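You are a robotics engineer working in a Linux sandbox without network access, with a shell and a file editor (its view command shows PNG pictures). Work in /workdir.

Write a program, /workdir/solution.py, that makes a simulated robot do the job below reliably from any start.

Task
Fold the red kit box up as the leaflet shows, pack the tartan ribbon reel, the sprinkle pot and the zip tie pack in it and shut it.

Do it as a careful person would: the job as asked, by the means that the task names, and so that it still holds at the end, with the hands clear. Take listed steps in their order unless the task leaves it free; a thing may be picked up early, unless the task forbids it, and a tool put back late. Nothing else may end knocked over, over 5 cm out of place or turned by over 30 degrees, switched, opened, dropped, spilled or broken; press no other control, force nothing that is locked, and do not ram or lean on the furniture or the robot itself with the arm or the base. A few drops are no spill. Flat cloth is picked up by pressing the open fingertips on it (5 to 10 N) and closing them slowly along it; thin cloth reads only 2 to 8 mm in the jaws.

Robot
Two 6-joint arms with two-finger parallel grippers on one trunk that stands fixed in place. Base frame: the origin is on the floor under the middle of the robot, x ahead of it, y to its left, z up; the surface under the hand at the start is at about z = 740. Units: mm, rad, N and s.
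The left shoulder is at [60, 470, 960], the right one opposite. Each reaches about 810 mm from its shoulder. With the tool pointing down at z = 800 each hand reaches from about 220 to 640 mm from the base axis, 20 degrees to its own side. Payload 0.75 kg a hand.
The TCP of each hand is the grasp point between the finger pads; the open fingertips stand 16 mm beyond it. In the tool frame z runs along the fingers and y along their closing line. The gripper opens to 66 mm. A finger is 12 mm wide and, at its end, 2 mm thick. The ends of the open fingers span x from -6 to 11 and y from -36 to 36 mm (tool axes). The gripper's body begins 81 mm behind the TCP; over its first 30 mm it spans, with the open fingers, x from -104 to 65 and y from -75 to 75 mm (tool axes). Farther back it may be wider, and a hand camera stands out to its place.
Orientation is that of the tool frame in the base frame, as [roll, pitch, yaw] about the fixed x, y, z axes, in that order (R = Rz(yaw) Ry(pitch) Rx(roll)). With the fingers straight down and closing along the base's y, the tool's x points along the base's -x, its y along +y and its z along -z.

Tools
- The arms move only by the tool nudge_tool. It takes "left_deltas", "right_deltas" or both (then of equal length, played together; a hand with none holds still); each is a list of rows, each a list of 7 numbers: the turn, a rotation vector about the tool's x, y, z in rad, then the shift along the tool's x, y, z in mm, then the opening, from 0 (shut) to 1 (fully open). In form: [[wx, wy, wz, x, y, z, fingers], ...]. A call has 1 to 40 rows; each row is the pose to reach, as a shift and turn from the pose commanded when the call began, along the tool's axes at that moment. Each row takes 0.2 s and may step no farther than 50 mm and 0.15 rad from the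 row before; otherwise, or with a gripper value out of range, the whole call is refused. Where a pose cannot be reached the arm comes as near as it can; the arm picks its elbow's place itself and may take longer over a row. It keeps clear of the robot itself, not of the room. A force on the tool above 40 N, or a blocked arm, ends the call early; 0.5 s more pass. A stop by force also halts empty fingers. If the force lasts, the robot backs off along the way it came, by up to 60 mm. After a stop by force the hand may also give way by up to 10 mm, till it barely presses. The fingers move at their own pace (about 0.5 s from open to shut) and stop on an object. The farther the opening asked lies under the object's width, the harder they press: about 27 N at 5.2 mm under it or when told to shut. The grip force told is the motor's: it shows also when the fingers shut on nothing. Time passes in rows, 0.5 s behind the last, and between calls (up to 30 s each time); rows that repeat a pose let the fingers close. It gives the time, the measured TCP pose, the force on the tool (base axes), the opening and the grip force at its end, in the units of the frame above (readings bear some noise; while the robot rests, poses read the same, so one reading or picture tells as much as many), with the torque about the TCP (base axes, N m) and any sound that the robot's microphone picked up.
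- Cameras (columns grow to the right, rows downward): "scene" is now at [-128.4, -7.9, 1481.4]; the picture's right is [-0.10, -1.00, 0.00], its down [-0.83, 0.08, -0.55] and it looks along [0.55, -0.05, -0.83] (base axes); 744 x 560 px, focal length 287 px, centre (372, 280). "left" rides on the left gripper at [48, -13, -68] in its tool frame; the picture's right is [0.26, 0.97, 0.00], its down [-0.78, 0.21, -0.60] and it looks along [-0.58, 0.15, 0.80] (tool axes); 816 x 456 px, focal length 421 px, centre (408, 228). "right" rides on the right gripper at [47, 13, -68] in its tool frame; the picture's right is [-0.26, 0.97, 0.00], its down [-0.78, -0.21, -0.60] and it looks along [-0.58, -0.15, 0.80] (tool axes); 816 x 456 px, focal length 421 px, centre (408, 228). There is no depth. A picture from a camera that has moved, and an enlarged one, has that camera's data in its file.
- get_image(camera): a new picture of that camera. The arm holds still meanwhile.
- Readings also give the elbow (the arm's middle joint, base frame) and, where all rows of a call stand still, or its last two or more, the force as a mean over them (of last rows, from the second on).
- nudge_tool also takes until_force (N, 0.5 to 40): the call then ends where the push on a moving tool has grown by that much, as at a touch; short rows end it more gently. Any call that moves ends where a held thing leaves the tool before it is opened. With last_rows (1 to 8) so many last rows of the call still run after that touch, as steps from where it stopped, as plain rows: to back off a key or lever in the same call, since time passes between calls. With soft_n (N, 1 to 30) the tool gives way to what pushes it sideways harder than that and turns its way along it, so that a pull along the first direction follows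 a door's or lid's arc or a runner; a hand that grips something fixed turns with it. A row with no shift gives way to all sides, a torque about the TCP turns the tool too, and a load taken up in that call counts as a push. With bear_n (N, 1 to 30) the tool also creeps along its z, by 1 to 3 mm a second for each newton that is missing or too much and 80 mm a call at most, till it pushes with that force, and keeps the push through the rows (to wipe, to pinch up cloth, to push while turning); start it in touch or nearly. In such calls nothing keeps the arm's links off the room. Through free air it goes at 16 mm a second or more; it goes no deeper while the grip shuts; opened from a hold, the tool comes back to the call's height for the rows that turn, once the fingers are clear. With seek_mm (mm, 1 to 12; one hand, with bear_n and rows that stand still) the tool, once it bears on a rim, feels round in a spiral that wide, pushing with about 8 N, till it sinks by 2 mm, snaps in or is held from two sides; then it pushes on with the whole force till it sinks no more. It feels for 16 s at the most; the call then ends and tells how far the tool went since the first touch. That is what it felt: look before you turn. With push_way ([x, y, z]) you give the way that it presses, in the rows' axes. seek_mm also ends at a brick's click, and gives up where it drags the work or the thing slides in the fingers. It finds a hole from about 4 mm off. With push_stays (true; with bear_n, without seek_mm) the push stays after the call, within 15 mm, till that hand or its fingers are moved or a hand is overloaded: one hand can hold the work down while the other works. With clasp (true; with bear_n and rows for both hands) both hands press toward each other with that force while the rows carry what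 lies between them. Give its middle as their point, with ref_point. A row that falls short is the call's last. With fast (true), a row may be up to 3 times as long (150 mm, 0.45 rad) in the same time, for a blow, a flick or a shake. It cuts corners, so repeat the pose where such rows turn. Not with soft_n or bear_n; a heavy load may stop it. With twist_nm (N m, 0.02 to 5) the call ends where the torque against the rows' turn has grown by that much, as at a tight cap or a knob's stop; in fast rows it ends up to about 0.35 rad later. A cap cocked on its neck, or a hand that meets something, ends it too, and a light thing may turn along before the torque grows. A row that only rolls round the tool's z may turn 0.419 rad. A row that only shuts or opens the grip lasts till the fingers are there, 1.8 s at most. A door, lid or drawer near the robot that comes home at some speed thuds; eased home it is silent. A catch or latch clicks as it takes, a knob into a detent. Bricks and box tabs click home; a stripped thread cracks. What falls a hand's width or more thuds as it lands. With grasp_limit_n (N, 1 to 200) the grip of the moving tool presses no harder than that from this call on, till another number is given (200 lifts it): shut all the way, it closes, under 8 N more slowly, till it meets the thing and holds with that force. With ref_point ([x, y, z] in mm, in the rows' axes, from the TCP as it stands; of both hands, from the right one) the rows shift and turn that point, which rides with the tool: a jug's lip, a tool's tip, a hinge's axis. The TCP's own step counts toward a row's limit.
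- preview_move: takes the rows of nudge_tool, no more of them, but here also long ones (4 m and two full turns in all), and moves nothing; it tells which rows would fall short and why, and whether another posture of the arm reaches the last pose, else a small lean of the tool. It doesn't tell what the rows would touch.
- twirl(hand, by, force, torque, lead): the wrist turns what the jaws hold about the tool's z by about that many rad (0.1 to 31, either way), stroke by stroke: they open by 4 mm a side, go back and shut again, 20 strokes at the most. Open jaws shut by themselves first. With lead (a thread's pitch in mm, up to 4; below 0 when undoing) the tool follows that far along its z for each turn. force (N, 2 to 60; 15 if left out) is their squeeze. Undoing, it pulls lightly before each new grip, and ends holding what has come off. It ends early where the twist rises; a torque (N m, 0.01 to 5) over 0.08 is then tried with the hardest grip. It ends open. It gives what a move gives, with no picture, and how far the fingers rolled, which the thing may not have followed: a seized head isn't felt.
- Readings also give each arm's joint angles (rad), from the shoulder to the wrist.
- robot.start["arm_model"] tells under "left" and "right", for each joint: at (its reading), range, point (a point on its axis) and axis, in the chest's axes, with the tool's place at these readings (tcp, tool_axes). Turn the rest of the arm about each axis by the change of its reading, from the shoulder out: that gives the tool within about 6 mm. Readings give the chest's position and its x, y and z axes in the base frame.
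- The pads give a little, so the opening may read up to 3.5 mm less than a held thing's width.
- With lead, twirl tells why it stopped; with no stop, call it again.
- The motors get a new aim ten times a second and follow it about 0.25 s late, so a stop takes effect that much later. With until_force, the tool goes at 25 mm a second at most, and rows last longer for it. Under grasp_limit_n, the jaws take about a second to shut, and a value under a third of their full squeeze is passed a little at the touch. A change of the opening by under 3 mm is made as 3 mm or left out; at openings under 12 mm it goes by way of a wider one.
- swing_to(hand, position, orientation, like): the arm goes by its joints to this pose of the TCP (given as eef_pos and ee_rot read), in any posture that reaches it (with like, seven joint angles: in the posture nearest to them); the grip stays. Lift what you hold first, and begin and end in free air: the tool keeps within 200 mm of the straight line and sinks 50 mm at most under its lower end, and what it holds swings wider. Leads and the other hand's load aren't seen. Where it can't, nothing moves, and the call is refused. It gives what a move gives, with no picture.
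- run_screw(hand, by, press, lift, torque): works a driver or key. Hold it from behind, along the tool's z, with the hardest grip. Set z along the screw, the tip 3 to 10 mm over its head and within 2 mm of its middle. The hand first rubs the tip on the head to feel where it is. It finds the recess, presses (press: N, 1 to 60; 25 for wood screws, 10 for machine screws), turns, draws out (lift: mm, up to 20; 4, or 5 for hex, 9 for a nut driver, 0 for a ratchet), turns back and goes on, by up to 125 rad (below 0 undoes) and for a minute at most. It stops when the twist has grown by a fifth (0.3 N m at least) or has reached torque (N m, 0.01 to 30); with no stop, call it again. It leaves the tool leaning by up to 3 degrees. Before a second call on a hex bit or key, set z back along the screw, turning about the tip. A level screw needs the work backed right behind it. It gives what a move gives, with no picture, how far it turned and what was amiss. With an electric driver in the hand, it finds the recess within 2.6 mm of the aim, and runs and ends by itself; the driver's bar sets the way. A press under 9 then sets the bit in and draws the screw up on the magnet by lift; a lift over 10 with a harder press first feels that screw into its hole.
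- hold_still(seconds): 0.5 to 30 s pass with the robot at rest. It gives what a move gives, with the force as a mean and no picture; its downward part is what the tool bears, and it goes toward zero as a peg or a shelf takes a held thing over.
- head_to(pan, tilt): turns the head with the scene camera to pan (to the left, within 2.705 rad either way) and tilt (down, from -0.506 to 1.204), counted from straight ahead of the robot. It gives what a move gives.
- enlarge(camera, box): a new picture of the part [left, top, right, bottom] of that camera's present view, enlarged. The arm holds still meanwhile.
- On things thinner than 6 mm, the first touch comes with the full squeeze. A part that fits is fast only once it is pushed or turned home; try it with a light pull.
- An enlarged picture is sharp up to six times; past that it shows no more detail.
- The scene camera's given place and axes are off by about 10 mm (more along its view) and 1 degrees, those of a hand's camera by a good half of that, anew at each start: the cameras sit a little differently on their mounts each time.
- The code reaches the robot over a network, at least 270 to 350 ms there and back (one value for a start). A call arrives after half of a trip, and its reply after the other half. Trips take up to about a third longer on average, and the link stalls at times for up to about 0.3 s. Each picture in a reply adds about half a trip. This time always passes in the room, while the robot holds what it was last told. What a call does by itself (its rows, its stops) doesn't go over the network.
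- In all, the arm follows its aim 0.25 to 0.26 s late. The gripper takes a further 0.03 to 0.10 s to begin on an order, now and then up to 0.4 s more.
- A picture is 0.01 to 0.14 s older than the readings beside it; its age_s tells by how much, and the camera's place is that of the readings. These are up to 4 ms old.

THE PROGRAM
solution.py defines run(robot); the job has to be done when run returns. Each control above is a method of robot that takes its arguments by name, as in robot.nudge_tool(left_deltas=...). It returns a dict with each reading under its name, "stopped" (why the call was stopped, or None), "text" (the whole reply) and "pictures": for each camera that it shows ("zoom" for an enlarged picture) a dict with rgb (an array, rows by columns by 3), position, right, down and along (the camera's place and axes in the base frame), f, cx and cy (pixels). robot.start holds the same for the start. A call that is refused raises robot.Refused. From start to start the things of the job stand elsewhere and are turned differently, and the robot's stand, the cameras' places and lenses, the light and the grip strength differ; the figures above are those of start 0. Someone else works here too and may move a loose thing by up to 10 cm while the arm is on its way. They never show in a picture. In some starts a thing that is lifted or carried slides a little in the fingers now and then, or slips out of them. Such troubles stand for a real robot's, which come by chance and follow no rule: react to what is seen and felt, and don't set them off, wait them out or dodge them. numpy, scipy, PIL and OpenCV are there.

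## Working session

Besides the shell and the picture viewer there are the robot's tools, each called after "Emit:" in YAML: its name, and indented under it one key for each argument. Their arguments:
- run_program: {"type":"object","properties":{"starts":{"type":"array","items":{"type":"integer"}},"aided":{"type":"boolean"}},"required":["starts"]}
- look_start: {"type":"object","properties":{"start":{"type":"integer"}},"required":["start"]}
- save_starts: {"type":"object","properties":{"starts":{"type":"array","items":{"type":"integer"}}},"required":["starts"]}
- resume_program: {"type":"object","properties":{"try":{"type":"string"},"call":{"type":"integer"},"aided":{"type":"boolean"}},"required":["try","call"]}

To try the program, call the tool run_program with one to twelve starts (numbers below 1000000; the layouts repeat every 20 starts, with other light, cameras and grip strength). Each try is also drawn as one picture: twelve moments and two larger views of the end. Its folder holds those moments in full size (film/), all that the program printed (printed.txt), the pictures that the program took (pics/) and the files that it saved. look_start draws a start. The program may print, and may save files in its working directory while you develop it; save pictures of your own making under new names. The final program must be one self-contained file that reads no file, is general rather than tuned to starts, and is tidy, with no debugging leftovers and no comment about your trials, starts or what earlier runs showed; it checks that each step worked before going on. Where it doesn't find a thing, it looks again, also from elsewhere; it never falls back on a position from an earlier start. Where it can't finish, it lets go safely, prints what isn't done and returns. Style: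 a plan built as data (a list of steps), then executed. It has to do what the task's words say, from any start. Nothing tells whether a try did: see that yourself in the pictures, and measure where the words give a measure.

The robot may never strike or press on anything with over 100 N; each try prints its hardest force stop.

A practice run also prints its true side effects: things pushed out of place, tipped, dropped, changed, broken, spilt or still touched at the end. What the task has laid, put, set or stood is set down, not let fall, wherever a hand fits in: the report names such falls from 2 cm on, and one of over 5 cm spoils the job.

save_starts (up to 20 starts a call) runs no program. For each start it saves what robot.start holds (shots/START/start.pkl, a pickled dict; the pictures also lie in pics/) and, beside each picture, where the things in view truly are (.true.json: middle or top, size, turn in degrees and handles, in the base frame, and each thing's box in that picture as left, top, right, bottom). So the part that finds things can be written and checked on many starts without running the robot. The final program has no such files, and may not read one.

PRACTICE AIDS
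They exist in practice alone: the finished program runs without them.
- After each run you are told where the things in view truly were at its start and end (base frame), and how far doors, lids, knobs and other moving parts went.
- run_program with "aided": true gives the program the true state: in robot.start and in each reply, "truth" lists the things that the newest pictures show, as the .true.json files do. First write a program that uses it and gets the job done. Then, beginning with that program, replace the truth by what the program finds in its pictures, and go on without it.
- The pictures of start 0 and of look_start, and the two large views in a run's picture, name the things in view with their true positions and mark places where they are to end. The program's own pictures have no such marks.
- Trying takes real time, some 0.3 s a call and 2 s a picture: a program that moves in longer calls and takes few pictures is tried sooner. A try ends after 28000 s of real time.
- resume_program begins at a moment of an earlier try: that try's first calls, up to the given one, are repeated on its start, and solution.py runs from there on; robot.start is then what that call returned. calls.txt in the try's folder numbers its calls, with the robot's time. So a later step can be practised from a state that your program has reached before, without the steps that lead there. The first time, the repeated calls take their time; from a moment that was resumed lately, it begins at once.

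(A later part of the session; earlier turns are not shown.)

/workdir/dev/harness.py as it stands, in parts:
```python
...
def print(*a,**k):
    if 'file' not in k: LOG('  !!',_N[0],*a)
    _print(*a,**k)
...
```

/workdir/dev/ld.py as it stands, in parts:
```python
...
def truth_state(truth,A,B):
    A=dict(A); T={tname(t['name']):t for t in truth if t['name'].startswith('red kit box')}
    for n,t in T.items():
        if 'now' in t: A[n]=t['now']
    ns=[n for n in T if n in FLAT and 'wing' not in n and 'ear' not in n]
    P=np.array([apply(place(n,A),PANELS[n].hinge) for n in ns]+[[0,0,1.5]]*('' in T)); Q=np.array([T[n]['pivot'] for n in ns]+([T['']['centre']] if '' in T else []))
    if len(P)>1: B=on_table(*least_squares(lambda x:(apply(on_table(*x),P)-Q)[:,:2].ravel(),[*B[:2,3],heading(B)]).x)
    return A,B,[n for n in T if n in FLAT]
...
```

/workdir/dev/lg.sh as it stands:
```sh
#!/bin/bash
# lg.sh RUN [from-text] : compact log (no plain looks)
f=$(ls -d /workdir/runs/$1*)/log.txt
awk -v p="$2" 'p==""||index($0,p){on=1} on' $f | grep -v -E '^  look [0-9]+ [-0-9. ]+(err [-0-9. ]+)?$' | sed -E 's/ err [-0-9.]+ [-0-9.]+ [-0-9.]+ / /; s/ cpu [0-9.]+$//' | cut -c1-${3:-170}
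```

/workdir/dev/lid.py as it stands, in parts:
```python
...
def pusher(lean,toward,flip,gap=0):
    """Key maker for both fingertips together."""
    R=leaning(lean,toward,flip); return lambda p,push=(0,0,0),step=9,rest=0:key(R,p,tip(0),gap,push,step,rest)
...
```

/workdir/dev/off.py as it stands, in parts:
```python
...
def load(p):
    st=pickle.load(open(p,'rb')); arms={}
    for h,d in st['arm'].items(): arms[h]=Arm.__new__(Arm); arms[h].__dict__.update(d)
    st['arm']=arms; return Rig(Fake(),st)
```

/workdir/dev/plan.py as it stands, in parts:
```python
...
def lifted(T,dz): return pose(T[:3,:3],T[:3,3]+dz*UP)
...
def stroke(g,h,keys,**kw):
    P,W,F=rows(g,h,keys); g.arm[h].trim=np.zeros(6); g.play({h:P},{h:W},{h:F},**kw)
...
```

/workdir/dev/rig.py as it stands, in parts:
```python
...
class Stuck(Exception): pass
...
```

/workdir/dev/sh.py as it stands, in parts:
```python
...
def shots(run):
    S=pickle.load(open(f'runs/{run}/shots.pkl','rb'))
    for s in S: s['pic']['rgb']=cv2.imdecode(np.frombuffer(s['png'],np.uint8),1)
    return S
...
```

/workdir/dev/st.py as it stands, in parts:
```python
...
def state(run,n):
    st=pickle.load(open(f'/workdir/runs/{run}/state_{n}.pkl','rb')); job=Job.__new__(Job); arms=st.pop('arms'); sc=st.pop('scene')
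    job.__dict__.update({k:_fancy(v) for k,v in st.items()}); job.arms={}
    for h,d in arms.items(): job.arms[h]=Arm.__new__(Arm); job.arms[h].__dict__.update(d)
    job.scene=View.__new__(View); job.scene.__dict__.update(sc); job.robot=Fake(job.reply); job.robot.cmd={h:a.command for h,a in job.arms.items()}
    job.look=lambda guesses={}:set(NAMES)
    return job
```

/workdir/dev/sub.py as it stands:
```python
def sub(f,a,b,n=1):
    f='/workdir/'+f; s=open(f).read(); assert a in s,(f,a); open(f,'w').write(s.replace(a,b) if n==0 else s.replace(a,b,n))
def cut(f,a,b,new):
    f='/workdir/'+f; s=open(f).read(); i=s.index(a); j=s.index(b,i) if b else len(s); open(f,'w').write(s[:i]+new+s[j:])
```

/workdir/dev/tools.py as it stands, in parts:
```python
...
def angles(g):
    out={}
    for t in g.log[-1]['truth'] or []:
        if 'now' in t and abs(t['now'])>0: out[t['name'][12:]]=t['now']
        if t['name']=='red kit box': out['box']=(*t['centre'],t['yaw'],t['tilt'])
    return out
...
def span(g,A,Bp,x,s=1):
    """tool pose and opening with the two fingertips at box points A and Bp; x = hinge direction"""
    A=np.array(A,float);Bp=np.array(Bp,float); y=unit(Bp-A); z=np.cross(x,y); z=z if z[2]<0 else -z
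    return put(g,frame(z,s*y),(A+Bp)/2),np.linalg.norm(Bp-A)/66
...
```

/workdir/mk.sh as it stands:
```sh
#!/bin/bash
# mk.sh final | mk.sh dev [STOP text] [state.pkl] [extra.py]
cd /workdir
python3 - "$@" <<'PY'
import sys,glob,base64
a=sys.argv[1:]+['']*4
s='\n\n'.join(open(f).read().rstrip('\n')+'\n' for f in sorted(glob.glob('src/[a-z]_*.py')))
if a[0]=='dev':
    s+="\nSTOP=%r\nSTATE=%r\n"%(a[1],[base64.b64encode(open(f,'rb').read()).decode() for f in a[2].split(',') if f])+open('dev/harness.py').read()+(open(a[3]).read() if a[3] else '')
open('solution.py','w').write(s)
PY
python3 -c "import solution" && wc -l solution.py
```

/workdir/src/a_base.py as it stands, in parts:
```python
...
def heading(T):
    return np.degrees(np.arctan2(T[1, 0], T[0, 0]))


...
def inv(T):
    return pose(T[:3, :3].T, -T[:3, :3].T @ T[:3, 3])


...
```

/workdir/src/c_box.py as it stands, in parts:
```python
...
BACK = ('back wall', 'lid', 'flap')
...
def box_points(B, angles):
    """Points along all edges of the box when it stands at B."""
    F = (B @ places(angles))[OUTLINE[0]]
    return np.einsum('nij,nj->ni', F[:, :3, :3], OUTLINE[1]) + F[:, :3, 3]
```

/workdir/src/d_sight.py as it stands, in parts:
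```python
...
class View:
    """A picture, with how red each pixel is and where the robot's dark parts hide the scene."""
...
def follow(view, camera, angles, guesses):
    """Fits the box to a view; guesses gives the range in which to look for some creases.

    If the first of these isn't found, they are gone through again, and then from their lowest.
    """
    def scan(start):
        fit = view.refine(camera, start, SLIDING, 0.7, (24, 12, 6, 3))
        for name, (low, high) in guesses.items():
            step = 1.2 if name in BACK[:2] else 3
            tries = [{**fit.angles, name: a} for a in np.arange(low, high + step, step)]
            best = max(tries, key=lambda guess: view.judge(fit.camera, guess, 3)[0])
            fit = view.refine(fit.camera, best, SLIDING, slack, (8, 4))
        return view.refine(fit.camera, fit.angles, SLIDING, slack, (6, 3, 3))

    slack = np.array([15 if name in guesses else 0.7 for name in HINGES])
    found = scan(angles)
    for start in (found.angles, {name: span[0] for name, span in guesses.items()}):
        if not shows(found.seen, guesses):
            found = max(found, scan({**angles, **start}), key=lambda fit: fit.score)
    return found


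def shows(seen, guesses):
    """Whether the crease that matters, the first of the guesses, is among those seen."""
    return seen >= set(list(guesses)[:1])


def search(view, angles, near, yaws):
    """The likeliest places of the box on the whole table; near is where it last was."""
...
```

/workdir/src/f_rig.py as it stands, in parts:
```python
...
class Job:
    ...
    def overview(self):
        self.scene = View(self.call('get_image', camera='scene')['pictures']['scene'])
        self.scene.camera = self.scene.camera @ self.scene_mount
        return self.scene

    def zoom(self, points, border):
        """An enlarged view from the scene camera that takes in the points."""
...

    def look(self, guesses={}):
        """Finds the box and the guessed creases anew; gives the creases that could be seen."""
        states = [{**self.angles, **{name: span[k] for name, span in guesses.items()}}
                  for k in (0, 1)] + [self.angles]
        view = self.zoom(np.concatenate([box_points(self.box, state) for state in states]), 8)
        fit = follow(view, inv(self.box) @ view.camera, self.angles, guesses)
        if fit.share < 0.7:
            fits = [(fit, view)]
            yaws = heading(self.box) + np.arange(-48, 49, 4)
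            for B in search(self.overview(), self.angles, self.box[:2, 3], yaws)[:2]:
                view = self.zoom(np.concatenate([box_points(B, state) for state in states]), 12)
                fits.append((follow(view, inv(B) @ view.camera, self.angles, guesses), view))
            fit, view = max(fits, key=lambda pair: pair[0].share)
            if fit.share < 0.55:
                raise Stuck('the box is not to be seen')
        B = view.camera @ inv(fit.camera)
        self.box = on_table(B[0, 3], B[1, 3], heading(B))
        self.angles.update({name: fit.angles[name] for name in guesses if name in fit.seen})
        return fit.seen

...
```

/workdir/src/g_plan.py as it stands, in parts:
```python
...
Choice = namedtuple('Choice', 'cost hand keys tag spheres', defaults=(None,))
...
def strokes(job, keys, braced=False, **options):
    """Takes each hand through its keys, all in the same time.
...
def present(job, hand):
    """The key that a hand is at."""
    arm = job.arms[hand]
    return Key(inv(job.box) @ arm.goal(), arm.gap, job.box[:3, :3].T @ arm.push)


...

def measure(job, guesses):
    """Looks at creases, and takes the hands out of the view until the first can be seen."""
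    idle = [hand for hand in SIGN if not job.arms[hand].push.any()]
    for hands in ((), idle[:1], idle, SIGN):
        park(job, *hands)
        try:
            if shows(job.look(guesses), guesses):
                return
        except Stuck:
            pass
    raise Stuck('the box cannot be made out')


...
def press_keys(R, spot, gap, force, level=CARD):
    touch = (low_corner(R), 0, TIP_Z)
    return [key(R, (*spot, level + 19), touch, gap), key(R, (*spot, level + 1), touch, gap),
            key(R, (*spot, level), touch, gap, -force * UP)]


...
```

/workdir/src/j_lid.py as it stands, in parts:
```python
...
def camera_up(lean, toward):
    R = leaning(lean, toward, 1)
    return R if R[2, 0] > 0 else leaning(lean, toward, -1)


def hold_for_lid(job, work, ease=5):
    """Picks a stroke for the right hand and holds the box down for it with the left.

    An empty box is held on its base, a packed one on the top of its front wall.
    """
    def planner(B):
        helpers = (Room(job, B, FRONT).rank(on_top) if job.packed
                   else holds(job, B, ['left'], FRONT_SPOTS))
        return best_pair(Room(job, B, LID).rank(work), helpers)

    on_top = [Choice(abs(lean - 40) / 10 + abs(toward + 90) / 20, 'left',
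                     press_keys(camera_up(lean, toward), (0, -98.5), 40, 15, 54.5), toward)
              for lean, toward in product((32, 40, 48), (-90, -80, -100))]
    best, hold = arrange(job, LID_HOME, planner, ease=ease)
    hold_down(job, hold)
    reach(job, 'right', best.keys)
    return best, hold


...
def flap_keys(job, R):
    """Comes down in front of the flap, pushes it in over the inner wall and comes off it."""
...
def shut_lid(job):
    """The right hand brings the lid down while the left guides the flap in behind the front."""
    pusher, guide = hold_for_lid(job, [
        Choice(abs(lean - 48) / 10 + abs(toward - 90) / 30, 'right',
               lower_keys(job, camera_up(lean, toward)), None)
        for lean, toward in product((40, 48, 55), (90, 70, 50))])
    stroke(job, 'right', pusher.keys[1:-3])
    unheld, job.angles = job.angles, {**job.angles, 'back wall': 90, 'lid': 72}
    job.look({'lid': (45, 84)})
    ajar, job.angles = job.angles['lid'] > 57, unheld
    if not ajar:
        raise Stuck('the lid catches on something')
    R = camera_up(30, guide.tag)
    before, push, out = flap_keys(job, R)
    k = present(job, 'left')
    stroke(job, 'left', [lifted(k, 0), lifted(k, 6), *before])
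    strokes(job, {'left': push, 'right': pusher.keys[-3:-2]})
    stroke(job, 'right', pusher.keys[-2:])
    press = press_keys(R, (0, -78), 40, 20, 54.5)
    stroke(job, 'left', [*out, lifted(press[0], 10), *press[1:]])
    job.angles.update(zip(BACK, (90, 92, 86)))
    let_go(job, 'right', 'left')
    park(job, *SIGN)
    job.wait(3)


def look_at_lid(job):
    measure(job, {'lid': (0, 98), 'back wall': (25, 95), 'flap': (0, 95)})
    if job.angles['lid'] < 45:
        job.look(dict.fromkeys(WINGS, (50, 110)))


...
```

```bash
cd /workdir && cat > dev/e1.py <<'EOF'
exec(open('/workdir/dev/sub.py').read())
f='src/j_lid.py'
sub(f,"""    on_top = [Choice(abs(lean - 40) / 10 + abs(toward + 90) / 20, 'left',
                     press_keys(camera_up(lean, toward), (0, -98.5), 40, 15, 54.5), toward)
              for lean, toward in product((32, 40, 48), (-90, -80, -100))]
""","""    on_top = [Choice(abs(lean - 52) / 10 + abs(toward + 90) / 10, 'left',
                     press_keys(camera_up(lean, toward), (0, -98.5), 40, 15, 54.5), toward)
              for lean, toward in product((40, 46, 52), (-90, -80, -100))]
""")
sub(f,"""    stroke(job, 'right', pusher.keys[1:-3])
    unheld, job.angles = job.angles, {**job.angles, 'back wall': 90, 'lid': 72}
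    job.look({'lid': (45, 84)})
    ajar, job.angles = job.angles['lid'] > 57, unheld
    if not ajar:
        raise Stuck('the lid catches on something')
    R = camera_up(30, guide.tag)
    before, push, out = flap_keys(job, R)
    k = present(job, 'left')
    stroke(job, 'left', [lifted(k, 0), lifted(k, 6), *before])
    strokes(""","""    R, held = camera_up(30, guide.tag), present(job, 'left')
    before, push, out = flap_keys(job, R)
    stroke(job, 'right', pusher.keys[1:-4])
    stroke(job, 'left', [lifted(held, 0), lifted(held, 6), before[0]])
    stroke(job, 'right', pusher.keys[-4:-3])
    unheld, job.angles = job.angles, {**job.angles, 'back wall': 90, 'lid': 72}
    job.look({'lid': (45, 84)})
    ajar, job.angles = job.angles['lid'] > 57, unheld
    if not ajar:
        raise Stuck('the lid catches on something')
    stroke(job, 'left', before[1:])
    strokes(""")
EOF
python3 dev/e1.py && bash dev/lg.sh 089_start119 "SHUT THE LID" 170 | head -40; cat > dev/v20.py <<'EOF'
exec(open('/workdir/dev/ld.py').read())
import glob
n=0
for run in sorted(glob.glob('runs/0[789]*_start*'))+sorted(glob.glob('runs/1*_start*')):
    try: S=pickle.load(open(run+'/shots.pkl','rb'))
    except Exception: continue
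    for s in S:
        g=s.get('guesses')
        if not g or g.get('lid')!=(0,98) or not s['truth']: continue
        pic=dict(s['pic'],rgb=cv2.imdecode(np.frombuffer(s['png'],np.uint8),1)); v=View(pic); v.camera=v.camera@s['mount']
        A,B,_=truth_state(s['truth'],s['angles'],s['box'])
        cam=inv(s['box'])@v.camera
        out=[]
        for start,gs in (({'back wall':90,'lid':92,'flap':86},{'lid':(55,98),'back wall':(78,95),'flap':(0,95)}),({'back wall':48,'lid':45,'flap':50},{'lid':(0,62),'back wall':(15,70),'flap':(0,95)})):
            f=follow(v,cam,{**s['angles'],**start},gs)
            out.append('%3.0f %3.0f %3.0f sh %.2f sc %4.0f %s'%(*[f.angles[k] for k in BACK],f.share,f.score,''.join(k[0] for k in BACK if k in f.seen)))
        print(run[5:],s['n'],'true %3.0f %3.0f %3.0f'%tuple(A[k] for k in BACK),'|',' | '.join(out))
EOF
python3 dev/v20.py
```

```text
SHUT THE LID try 0 call 404 t 1122
  plan 404 r 1.8 None l 0.7 -100
  look 409 304 -130 181.8 wt?82/88 iw?98/91
  look 413 305 -127 181.6 wt?82/91 iw?98/88 l=62/62 rbe?87/92 lbe?85/92
  look 426 308 -118 179.1 wt=82/91 iw?98/88 bw=95/49 l=-4/50 f=62/54
  look 430 308 -119 179.1 wt=82/91 iw?98/88 bw=95/49 l=-4/50 f=62/54 rw?94/93 lw?94/93
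SHUT THE LID try 1 call 430 t 1184
  plan 430 r 2.1 None l 0.6 -90
  look 435 308 -119 179.1 wt=82/91 iw?98/88 bw=95/49 l=-4/50 f=62/54
  look 441 308 -119 179.1 wt=82/91 iw?98/88 bw=95/49 l=-4/50 f=62/54
   # 443 ['stopped in row 36 (right hand): the force on the tool passed its limit at 40 N (the readings are from after the stop); the commanded pose is now the measured o
  !! 443 Trying to shut the lid: a move ended early (stopped in row 36 (right hand): the force on the tool passed its limit at 40 N (the readings are from after the stop)
  look 453 310 -106 178.9 wt=82/91 iw?98/89 bw?95/18 l?-4/62 f?62/64
  look 457 310 -106 178.9 wt=82/91 iw?98/89 bw?95/18 l?-4/62 f?62/64
  look 461 310 -106 178.9 wt=82/91 iw?98/89 bw?95/18 l?-4/62 f?62/64
  look 465 310 -106 178.9 wt=82/91 iw?98/89 bw?95/18 l?-4/62 f?62/64
  !! 465 After trying to shut the lid: the box cannot be made out.
SHUT THE LID try 2 call 465 t 1237
  !! 465 Trying to shut the lid: the hands find no postures for it.
  look 471 310 -106 178.9 wt=82/91 iw?98/89 bw?95/18 l?-4/62 f?62/64
  look 475 310 -107 178.9 wt=82/91 iw?98/89 bw?95/18 l=-2/62 f=68/64
  look 479 FAILED the box is not to be seen
  !! 479 After trying to shut the lid: the box is not to be seen.
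SHUT THE LID try 3 call 479 t 1273
  !! 479 Trying to shut the lid: the hands find no postures for it.
  look 485 310 -106 178.9 wt=82/91 iw?98/89 bw?95/18 l?-2/62 f?68/64
  look 489 310 -106 178.9 wt=82/91 iw?98/89 bw?95/18 l?-2/62 f?68/64
  look 493 310 -106 178.9 wt=82/91 iw?98/89 bw?95/18 l=3/62 f=67/64
  look 497 FAILED the box is not to be seen
  !! 497 After trying to shut the lid: the box is not to be seen.
SHUT THE LID try 4 call 497 t 1298
  !! 497 Trying to shut the lid: the hands find no postures for it.
  look 503 310 -106 178.9 wt=82/91 iw?98/89 bw?95/18 l?3/62 f?67/64
  look 507 310 -106 178.9 wt=82/91 iw?98/89 bw?95/18 l?3/62 f?67/64
  look 511 310 -106 178.9 wt=82/91 iw?98/89 bw?95/18 l?3/62 f?67/64
  look 515 310 -106 178.9 wt=82/91 iw?98/89 bw?95/18 l?3/62 f?67/64
  !! 515 After trying to shut the lid: the box cannot be made out.
  !! 515 NOT DONE shut the lid
END 517 t 1365
082_start79 450 true  41  18  51 |  82  99  57 sh 0.73 sc  538  |  40  19  51 sh 0.94 sc 1276 blf
082_start79 526 true  88  92  86 |  90  94  72 sh 0.97 sc  718 bl |  48  66  30 sh 0.58 sc  459 
088_start85 412 true  87  92  86 |  88  91  78 sh 0.95 sc  733 bl |  66  59   0 sh 0.53 sc  424 
089_start101 395 true  88  92  86 |  88  97  72 sh 0.94 sc  653 bl |  49  59  93 sh 0.53 sc  376 
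089_start103 403 true  88  92  86 |  89  94  67 sh 0.97 sc  671 bl |  58  63   0 sh 0.54 sc  373 
089_start104 390 true  88  92  86 |  89  94  70 sh 0.98 sc  644 bl |  66  60   1 sh 0.57 sc  453 
089_start106 374 true  88  92  86 |  88  95  72 sh 0.92 sc  649 bl |  54  68   1 sh 0.55 sc  357 
089_start111 428 true  88  92  86 |  90  95  63 sh 0.90 sc  635 bl |  79  54   6 sh 0.57 sc  414 
089_start112 448 true  88  92  86 |  88 101  66 sh 0.99 sc  726 bl |  72  63  96 sh 0.60 sc  426 
089_start119 426 true  49  50  54 |  96  90  77 sh 0.87 sc  427  |  49  51  55 sh 0.98 sc  809 blf
089_start119 453 true  18  62  64 |  79  99   0 sh 0.60 sc  265  |  16  64  63 sh 0.97 sc  867 blf
089_start119 457 true  18  62  64 |  90  89   0 sh 0.81 sc  235  |  18  62  88 sh 0.95 sc  826 bl
089_start119 461 true  18  62  64 |  87  91   0 sh 0.83 sc  239  |  18  62  79 sh 0.94 sc  826 bl
089_start119 465 true  18  62  64 |  79  99   0 sh 0.83 sc  237  |  16  64  63 sh 0.97 sc  868 blf
089_start119 471 true  18  62  64 |  90  89   0 sh 0.81 sc  235  |  18  62  87 sh 0.95 sc  826 bl
089_start119 475 true  18  62  64 |  89  96   0 sh 0.81 sc  239  |  18  62  87 sh 0.95 sc  826 bl
089_start119 485 true  18  62  64 |  89  89   0 sh 0.79 sc  228  |  18  62  88 sh 0.94 sc  817 bl
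089_start119 489 true  18  62  64 |  89  89   0 sh 0.79 sc  225  |  18  62  87 sh 0.94 sc  816 bl
089_start119 493 true  18  62  64 |  89  89   0 sh 0.79 sc  228  |  18  62  84 sh 0.94 sc  816 bl
089_start119 503 true  18  62  64 |  80  98   0 sh 0.82 sc  339  |  55  23  63 sh 0.63 sc  748 lf
089_start119 507 true  18  62  64 |  90  88   0 sh 0.81 sc  335  |  17  63  33 sh 0.93 sc  920 blf
089_start119 511 true  18  62  64 |  88  90   0 sh 0.84 sc  338  |  17  63  33 sh 0.94 sc  919 blf
089_start119 515 true  18  62  64 |  89  90   0 sh 0.82 sc  335  |  17  63  33 sh 0.93 sc  920 blf
```

```bash
cd /workdir && cat > dev/e2.py <<'EOF'
exec(open('/workdir/dev/sub.py').read())
f='src/f_rig.py'
cut(f,"    def look(self, guesses={}):","        B = view.camera @ inv(fit.camera)",'''    def look(self, guesses={}, *rivals):
        """Finds the box and the guessed creases anew; gives the creases that could be seen.

        Rivals are other guesses at the same creases; whichever fits best counts.
        """
        def fitted(B, border):
            view = self.zoom(np.concatenate([box_points(B, state) for state in states]), border)
            fits = [follow(view, inv(B) @ view.camera, self.angles, option) for option in options]
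            return max(fits, key=lambda fit: fit.score), view

        options = (guesses, *rivals)
        states = [{**self.angles, **{name: span[k] for name, span in option.items()}}
                  for option in options for k in (0, 1)] + [self.angles]
        fit, view = fitted(self.box, 8)
        if fit.share < 0.7:
            yaws = heading(self.box) + np.arange(-48, 49, 4)
            spots = search(self.overview(), self.angles, self.box[:2, 3], yaws)[:2]
            fit, view = max((fit, view), *(fitted(B, 12) for B in spots),
                            key=lambda pair: pair[0].share)
            if fit.share < 0.55:
                raise Stuck('the box is not to be seen')
''')
f='src/d_sight.py'
sub(f,"""    found = scan(angles)
""","""    found = scan({**angles, **{name: (low + high) / 2 for name, (low, high) in guesses.items()
                               if not low - 10 < angles[name] < high + 10}})
""")
f='src/g_plan.py'
sub(f,"def measure(job, guesses):","def measure(job, guesses, *rivals):")
sub(f,"shows(job.look(guesses), guesses)","shows(job.look(guesses, *rivals), guesses)")
f='src/j_lid.py'
sub(f,"""    measure(job, {'lid': (0, 98), 'back wall': (25, 95), 'flap': (0, 95)})
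    if job.angles['lid'] < 45:
""","""    \"\"\"The lid has either stayed down, or sprung back together with its wall.\"\"\"
    measure(job, {'lid': (55, 98), 'back wall': (78, 95), 'flap': (0, 95)},
            {'lid': (0, 66), 'back wall': (15, 74), 'flap': (0, 95)})
    if job.angles['back wall'] < 74:
""")
EOF
python3 dev/e2.py && sed -i "s/job.look=lambda guesses={}:/job.look=lambda guesses={},*r:/" dev/st.py && grep -n "def look" dev/dry2.py && cat > dev/v20.py <<'EOF'
exec(open('/workdir/dev/ld.py').read())
import glob
n=0
for run in sorted(glob.glob('runs/0[789]*_start*'))+sorted(glob.glob('runs/1*_start*')):
    try: S=pickle.load(open(run+'/shots.pkl','rb'))
    except Exception: continue
    for s in S:
        g=s.get('guesses')
        if not g or g.get('lid')!=(0,98) or not s['truth'] or s['n'] in (461,465,475,489,493,511,515): continue
        pic=dict(s['pic'],rgb=cv2.imdecode(np.frombuffer(s['png'],np.uint8),1)); v=View(pic); v.camera=v.camera@s['mount']
        A,B,_=truth_state(s['truth'],s['angles'],s['box'])
        cam=inv(s['box'])@v.camera
        out=[]
        for start in ({'back wall':90,'lid':92,'flap':86},{'back wall':30,'lid':20,'flap':50}):
            f=max((follow(v,cam,{**s['angles'],**start},gs) for gs in ({'lid': (55, 98), 'back wall': (78, 95), 'flap': (0, 95)},{'lid': (0, 66), 'back wall': (15, 74), 'flap': (0, 95)})),key=lambda f:f.score)
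            out.append('%3.0f %3.0f %3.0f sh %.2f sc %4.0f %s'%(*[f.angles[k] for k in BACK],f.share,f.score,''.join(k[0] for k in BACK if k in f.seen)))
        print(run[5:],s['n'],'true %3.0f %3.0f %3.0f'%tuple(A[k] for k in BACK),'|',' | '.join(out))
EOF
python3 dev/v20.py
```

```text
21:def look(self,guesses={}):
082_start79 450 true  41  18  51 |  40  19  51 sh 0.94 sc 1274 blf |  40  20  51 sh 0.94 sc 1275 blf
082_start79 526 true  88  92  86 |  90  94  72 sh 0.97 sc  718 bl |  88  95  72 sh 0.99 sc  723 bl
088_start85 412 true  87  92  86 |  88  91  78 sh 0.95 sc  733 bl |  88  91  76 sh 0.95 sc  733 bl
089_start101 395 true  88  92  86 |  88  97  72 sh 0.94 sc  653 bl |  88  97  67 sh 0.95 sc  649 bl
089_start103 403 true  88  92  86 |  89  94  67 sh 0.97 sc  671 bl |  88  95  67 sh 0.97 sc  668 bl
089_start104 390 true  88  92  86 |  89  94  70 sh 0.98 sc  644 bl |  89  94  75 sh 0.98 sc  651 bl
089_start106 374 true  88  92  86 |  88  95  72 sh 0.92 sc  649 bl |  88  96  72 sh 0.93 sc  649 bl
089_start111 428 true  88  92  86 |  90  95  63 sh 0.90 sc  635 bl |  90  95  62 sh 0.90 sc  635 bl
089_start112 448 true  88  92  86 |  88 101  66 sh 0.99 sc  726 bl |  88  98  65 sh 0.99 sc  718 bl
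089_start119 426 true  49  50  54 |  49  51  55 sh 0.98 sc  809 blf |  49  51  55 sh 0.98 sc  810 blf
089_start119 453 true  18  62  64 |  17  63  63 sh 0.97 sc  867 blf |  17  63  63 sh 0.97 sc  866 blf
089_start119 457 true  18  62  64 |  19  60  38 sh 0.96 sc  844 blf |  17  63  63 sh 0.97 sc  865 blf
089_start119 471 true  18  62  64 |  17  63  63 sh 0.97 sc  866 blf |  17  63  63 sh 0.97 sc  865 blf
089_start119 485 true  18  62  64 |  17  64  63 sh 0.97 sc  858 blf |  17  64  63 sh 0.97 sc  857 blf
089_start119 503 true  18  62  64 |  19  61  38 sh 0.96 sc  943 blf |  17  64  63 sh 0.97 sc  962 blf
089_start119 507 true  18  62  64 |  17  63  63 sh 0.97 sc  963 blf |  17  64  63 sh 0.97 sc  963 blf
```

```bash
cd /workdir && sed -i "s/def look(self,guesses={}):/def look(self,guesses={},*r):/" dev/dry2.py && grep -H "SHUT THE LID try 0" runs/089*/log.txt runs/083*/log.txt | cut -c1-100; ./mk.sh dev "" runs/089_start119/state_404.pkl
```

```text
runs/089_start101/log.txt:SHUT THE LID try 0 call 376 t 1048
runs/089_start103/log.txt:SHUT THE LID try 0 call 384 t 1078
runs/089_start104/log.txt:SHUT THE LID try 0 call 368 t 1037
runs/089_start106/log.txt:SHUT THE LID try 0 call 355 t 972
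runs/089_start111/log.txt:SHUT THE LID try 0 call 406 t 1143
runs/089_start112/log.txt:SHUT THE LID try 0 call 429 t 1169
runs/089_start119/log.txt:SHUT THE LID try 0 call 404 t 1122
runs/083_start80/log.txt:SHUT THE LID try 0 call 365 t 1062
runs/083_start83/log.txt:SHUT THE LID try 0 call 358 t 1021
runs/083_start84/log.txt:SHUT THE LID try 0 call 343 t 982
runs/083_start85/log.txt:SHUT THE LID try 0 call 393 t 1108
runs/083_start86/log.txt:SHUT THE LID try 0 call 335 t 966
runs/083_start89/log.txt:SHUT THE LID try 0 call 355 t 1000
runs/083_start92/log.txt:SHUT THE LID try 0 call 375 t 1038
runs/083_start97/log.txt:SHUT THE LID try 0 call 363 t 1046
runs/083_start99/log.txt:SHUT THE LID try 0 call 486 t 1361
2393 solution.py
```

Emit:
resume_program:
  try: "089_start119"
  call: 404
  aided: true

```text
start 119: the program ran to its end; ended at 1186 s after 21 calls; force stops 1, the hardest at 46 N; side effects: none; picture: runs/101_start119/film.png
truly, at the start (base frame, mm): red kit box middle [439.0, -287.0, 741.0], turned 179.0 degrees; tartan ribbon reel middle [375.0, 73.0, 756.0], turned -87.0 degrees; red kit box inside top [439.0, -289.0, 743.0], turned 179.0 degrees; sprinkle pot middle [460.0, 77.0, 757.0], turned -87.0 degrees; zip tie pack middle [544.0, 81.0, 754.0], turned -87.0 degrees; red kit box right side middle [317.0, -284.0, 741.0], turned to 0.0 degrees (shut 90.0, open 0.0); red kit box right front ear middle [320.0, -156.0, 741.0], turned to -0.0 degrees (shut 90.0, open 0.0); red kit box front wall middle [442.0, -160.0, 741.0], turned to -0.0 degrees (shut 90.0, open 0.0); red kit box wall top middle [443.0, -131.0, 741.0], turned to -0.0 degrees (shut 90.0, open 0.0); red kit box inner wall middle [444.0, -103.0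, 741.0], turned to 0.0 degrees (shut 90.0, open 0.0); trims tray middle [465.0, 77.0, 746.0], turned -87.0 degrees; red kit box right back ear middle [314.0, -411.0, 741.0], turned to 0.0 degrees (shut 90.0, open 0.0); red kit box back wall middle [436.0, -414.0, 741.0], turned to -0.0 degrees (shut 90.0, open 0.0); red kit box left side middle [561.0, -290.0, 741.0], turned to 0.0 degrees (shut 90.0, open 0.0); red kit box left front ear middle [564.0, -163.0, 741.0], turned to -0.0 degrees (shut 90.0, open 0.0); leaflet middle [707.0, -277.0, 873.0], turned -90.0 degrees
truly, at the end (base frame, mm): red kit box middle [304.0, -128.0, 741.0], turned -179.0 degrees; tartan ribbon reel middle [338.0, -160.0, 755.0], turned -162.0 degrees; sprinkle pot middle [338.0, -95.0, 756.0], turned -137.0 degrees; zip tie pack middle [270.0, -131.0, 753.0], turned -89.0 degrees; towel middle [530.0, 283.0, 761.0], its own corners [[664.0, 297.0, 742.0], [591.0, 345.0, 741.0], [395.0, 219.0, 763.0], [521.0, 298.0, 783.0]], 21% lying open; red kit box back wall middle [307.0, -230.0, 767.0], turned to 87.7 degrees (shut 90.0, open 0.0); red t-shirt middle [574.0, -853.0, 772.0], its own corners (two of the hem, then the upper outer ends) [[570.0, -774.0, 741.0], [578.0, -846.0, 741.0], [476.0, -902.0, 741.0], [651.0, -798.0, 741.0]], the middle of its top edge [551.0, -937.0, 745.0], 21% lying open
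truly, parts that move: red kit box right side turns from 90 (shut) to 0 (open) degrees: 0 at the start, 0 to 161.1 on the way, 90.2 at the end; red kit box right front ear turns from 90 (shut) to 0 (open) degrees: -0 at the start, -74 to 131.1 on the way, 89.6 at the end; red kit box front wall turns from 90 (shut) to 0 (open) degrees: -0 at the start, -0 to 90.5 on the way, 89.5 at the end; red kit box wall top turns from 90 (shut) to 0 (open) degrees: -0 at the start, -0.1 to 85.4 on the way, 85.3 at the end; red kit box inner wall turns from 90 (shut) to 0 (open) degrees: 0 at the start, 0 to 110.1 on the way, 93.9 at the end; red kit box right back ear turns from 90 (shut) to 0 (open) degrees: 0 at the start, -74.4 to 109.2 on the way, 89.5 at the end; red kit box back wall turns from 90 (shut) to 0 (open) degrees: -0 at the start, -0.1 to 90.5 on the way, 87.7 at the end; red kit box left side turns from 90 (shut) to 0 (open) degrees: 0 at the start, 0 to 162.6 on the way, 90.1 at the end
```

```bash
cd /workdir && cat runs/101_start119/detail.txt | cut -c1-260
```

```text
SHUT THE LID try 0 call 404 t 1123
  plan 404 r 1.8 None l 2.2 -90 cpu 0.7
405 nudg t1128 | l18 at -0 -95 79 short 0 -0 -2 push 0 0 0 F 3 -7 4 gap 40 grip 0.0
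  look 406 304 -130 181.8 err -1.2 -1.5 0.2 
407 nudg t1130 | l1 at -1 -94 79 short 1 -1 -2 push 0 0 0 F 3 -7 4 gap 40 grip 0.1
408 nudg t1132 | l7 at 2 -98 55 short -2 3 3 push 0 0 -15 F -1 -2 22 gap 40 grip 0.0
  look 409 304 -130 181.8 err -1.2 -1.3 0.2 
410 nudg t1137 | l0 at 2 -98 55 short -2 3 3 push 0 0 -15 F -0 -2 18 gap 40 grip 0.1 | r17 at 1 296 116 short -1 0 1 push 0 0 0 F -2 0 5 gap 0 grip 22.5
411 nudg t1146 | l0 at 2 -98 55 short -2 3 3 push 0 0 -15 F 0 -2 18 gap 40 grip 0.0 | r40 at 2 81 126 short -2 -31 -42 push -0 -1 -3 F -2 2 5 gap 0 grip 21.8
412 nudg t1150 | l0 at 2 -98 55 short -2 3 3 push 0 0 -15 F 1 -2 19 gap 40 grip 0.2 | r16 at 1 50 82 short -1 0 1 push -0 -1 -3 F 5 5 6 gap 0 grip 22.4
413 nudg t1152 | l9 at 0 -142 65 short -0 1 1 push 0 0 0 F -5 9 -6 gap 40 grip 0.1 | r0 at 1 49 82 short -1 1 2 push -0 -1 -3 F 5 3 5 gap 0 grip 21.5
414 nudg t1154 | r4 at 1 46 74 short -1 0 1 push 0 -1 -3 F 4 5 6 gap 0 grip 21.2
  look 415 303 -130 181.8 err -2.2 -1.6 0.1 l=72/72
416 nudg t1156 | l4 at -0 -125 80 short 0 0 -0 push 0 0 0 F 5 -9 2 gap 40 grip 0.1 | r0 at -0 46 74 short -0 0 2 push -0 -1 -3 F 4 3 5 gap 0 grip 21.9
417 nudg t1160 | l13 at 0 -86 64 short -0 -1 -1 push 0 6 0 F 5 -14 0 gap 40 grip 0.0 | r13 at -0 46 75 short 0 -0 0 push -0 -2 -8 F -1 3 7 gap 0 grip 22.2
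418 nudg t1163 | l0 at -0 -89 58 short 0 2 5 push 0 6 0 F 2 -11 -3 gap 40 grip 0.0 | r9 at -1 43 66 short 1 -1 -5 push -0 -1 -12 F 8 13 28 gap 0 grip 22.0
419 nudg t1168 | l20 at 3 -78 48 short -3 4 9 push 0 0 -20 F -2 4 21 gap 40 grip 0.4 | r0 at 1 45 56 short -1 -2 5 push -0 -1 -12 F 1 2 9 gap 0 grip 22.0
420 nudg t1169 | l0 at 3 -78 48 short -3 5 9 push 0 0 -20 F -1 0 19 gap 40 grip 0.6 | r5 at -0 42 86 short 0 0 -0 push 0 0 0 F 0 1 -7 gap 0 grip 21.7
421 nudg t1172 | l7 at 2 -73 81 short -2 -0 1 push 0 0 0 F 1 -0 -7 gap 40 grip 0.1
422 nudg t1176 | r18 at -10 431 246 short -1 -1 -2 push 0 0 0 F -2 -1 -5 gap 0 grip 21.6
423 nudg t1182 | l24 at -43 -609 245 short -2 0 -0 push 0 0 0 F -8 1 -1 gap 40 grip 0.0
424 hold t1186
  look 425 302 -131 181.7 err -1.8 -3.5 -0.0 bw=89/88 l=93/94 f=73/85
END 425 t 1186 cpu 5
```

```bash
cd /workdir && grep -n -i "stop" runs/101_start119/calls.txt | head; grep -n "#" runs/089_start119/log.txt | cut -c1-200 | head; python3 - <<'EOF'
import pickle,glob,re
for f in sorted(glob.glob('runs/089_start119/state_*.pkl'),key=lambda s:int(re.findall(r'state_(\d+)',s)[0]))[:22]:
    st=pickle.load(open(f,'rb')); print(st['N'],st['text'],re.findall('stops so far.*',st['reply']['text']))
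EOF
```

```text
24:   # 81 ['stopped in row 36 (right hand): the force on the tool passed its limit at 46 N (the readings are from after the stop); the commanded pose is now the measured one']
106:   # 294 ['heard: click, click']
167:   # 443 ['stopped in row 36 (right hand): the force on the tool passed its limit at 40 N (the readings are from after the stop); the commanded pose is now the measured one']
0 find the blank []
59 fold the right side []
88 fold the right side ['stops so far: 1, the hardest at 46 N']
113 fold the left side ['stops so far: 1, the hardest at 46 N']
134 fold the left back ear ['stops so far: 1, the hardest at 46 N']
159 fold the left front ear ['stops so far: 1, the hardest at 46 N']
183 fold the right back ear ['stops so far: 1, the hardest at 46 N']
204 fold the right front ear ['stops so far: 1, the hardest at 46 N']
227 raise the front wall ['stops so far: 1, the hardest at 46 N']
261 tuck the inner wall in ['stops so far: 1, the hardest at 46 N']
268 tuck the inner wall in ['stops so far: 1, the hardest at 46 N']
298 lift the lid off the table ['stops so far: 1, the hardest at 46 N']
317 raise the back wall ['stops so far: 1, the hardest at 46 N']
326 fold the right wing ['stops so far: 1, the hardest at 46 N']
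336 fold the left wing ['stops so far: 1, the hardest at 46 N']
346 fold the flap ['stops so far: 1, the hardest at 46 N']
354 pack the tartan ribbon reel ['stops so far: 1, the hardest at 46 N']
380 pack the sprinkle pot ['stops so far: 1, the hardest at 46 N']
392 pack the zip tie pack ['stops so far: 1, the hardest at 46 N']
404 shut the lid ['stops so far: 1, the hardest at 46 N']
430 shut the lid ['stops so far: 1, the hardest at 46 N']
465 shut the lid ['stops so far: 2, the hardest at 46 N']
```

```bash
cd /workdir
cat dev/dryall.sh; TRIES=2 bash dev/dryall.sh 2>&1 | tail -30 | cut -c1-220
```

```text
cd /workdir; python3 dev/dry2.py 0 1 2 3 4 5 6 7 8 9 > /tmp/d0.txt 2>&1 & python3 dev/dry2.py 10 11 12 13 14 15 16 17 18 19 > /tmp/d1.txt 2>&1; wait; cat /tmp/d0.txt /tmp/d1.txt
Trying to tuck the inner wall in: the inner wall does not come home.
12 331,-275,170  ls:->370,-222,180r3 rs:->398,-222,180Rr4 rbe:r5 rfe:l5 lbe:r7 lfe:->355,-222,170r5[13s] rfw:->350,-222,180l4 tiwi:->330,-126,180Rl5 tiwi:l5 tiwi:l5 | t 594 calls 174 looks 40 cpu 25 FAIL
Trying to tuck the inner wall in: the inner wall does not come home.
Trying to tuck the inner wall in: the inner wall does not come home.
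Trying to tuck the inner wall in: the inner wall does not come home.
13 331,-87,160  ls:->370,-90,180{4 4 18}r3 rs:->398,-90,180Rr2 rbe:r2 rfe:l1 lbe:r3 lfe:->370,-90,180Rl7 rfw:->350,-102,180Rl4 tiwi:l2 tiwi:l4 tiwi:l4 | t 585 calls 169 looks 38 cpu 14 FAIL
Trying to tuck the inner wall in: the inner wall does not come home.
Trying to tuck the inner wall in: the inner wall does not come home.
Trying to tuck the inner wall in: the inner wall does not come home.
14 374,-83,180  ls:r4 rs:->398,-90,180Rr2 rbe:r2 rfe:l1 lbe:r3 lfe:->370,-90,180Rl7 rfw:->350,-102,180Rl2 tiwi:l2 tiwi:l4 tiwi:l4 | t 568 calls 163 looks 36 cpu 12 FAIL
Trying to tuck the inner wall in: the inner wall does not come home.
Trying to tuck the inner wall in: the inner wall does not come home.
Trying to tuck the inner wall in: the inner wall does not come home.
15 375,-118,195  ls:->370,-114,180r3 rs:->398,-114,180Rr3[6s] rbe:r2 rfe:l1 lbe:r3 lfe:->355,-114,180Rl6 rfw:->350,-126,180Rl3 tiwi:->360,-90,180Rl2 tiwi:l3 tiwi:l3 | t 625 calls 176 looks 41 cpu 17 FAIL
Trying to tuck the inner wall in: the inner wall does not come home.
Trying to tuck the inner wall in: the inner wall does not come home.
Trying to tuck the inner wall in: the inner wall does not come home.
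16 358,-45,155  ls:->370,-90,180r3 rs:->398,-90,180Rr2 rbe:r2 rfe:l1 lbe:r3 lfe:->370,-90,180Rl7 rfw:l1 tiwi:l2 tiwi:l4 tiwi:l4 | t 566 calls 162 looks 36 cpu 12 FAIL
Trying to tuck the inner wall in: the inner wall does not come home.
Trying to tuck the inner wall in: the inner wall does not come home.
Trying to tuck the inner wall in: the inner wall does not come home.
17 292,-130,151  ls:->355,-162,180r3 rs:->398,-126,190r5[5s] rbe:r2 rfe:->385,-162,180l2[7s] lbe:->370,-114,180Rr4 lfe:->340,-126,180Rl6 rfw:->350,-138,180Rl3 tiwi:->360,-90,180Rl2 tiwi:l3 tiwi:l3 | t 656 calls 190 looks
Trying to tuck the inner wall in: the inner wall does not come home.
Trying to tuck the inner wall in: the inner wall does not come home.
Trying to tuck the inner wall in: the inner wall does not come home.
18 416,-93,151  rs:->398,-90,180r3 ls:->370,-90,180Rr3 lbe:r3 lfe:l6 rbe:r6 rfe:->385,-90,180Rl2 rfw:l1 tiwi:l3 tiwi:l3 tiwi:l3 | t 566 calls 162 looks 36 cpu 14 FAIL
Trying to tuck the inner wall in: the inner wall does not come home.
Trying to tuck the inner wall in: the inner wall does not come home.
Trying to tuck the inner wall in: the inner wall does not come home.
19 439,-287,179  rs:->398,-234,179Rr4 ls:r4 lbe:r7 lfe:->355,-234,170r6[9s] rbe:->370,-234,180r9 rfe:->385,-234,180Rl6 rfw:->350,-234,180Rl5 tiwi:->315,-138,180Rl6 tiwi:l6 tiwi:l6 | t 595 calls 178 looks 42 cpu 21 FAIL
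```

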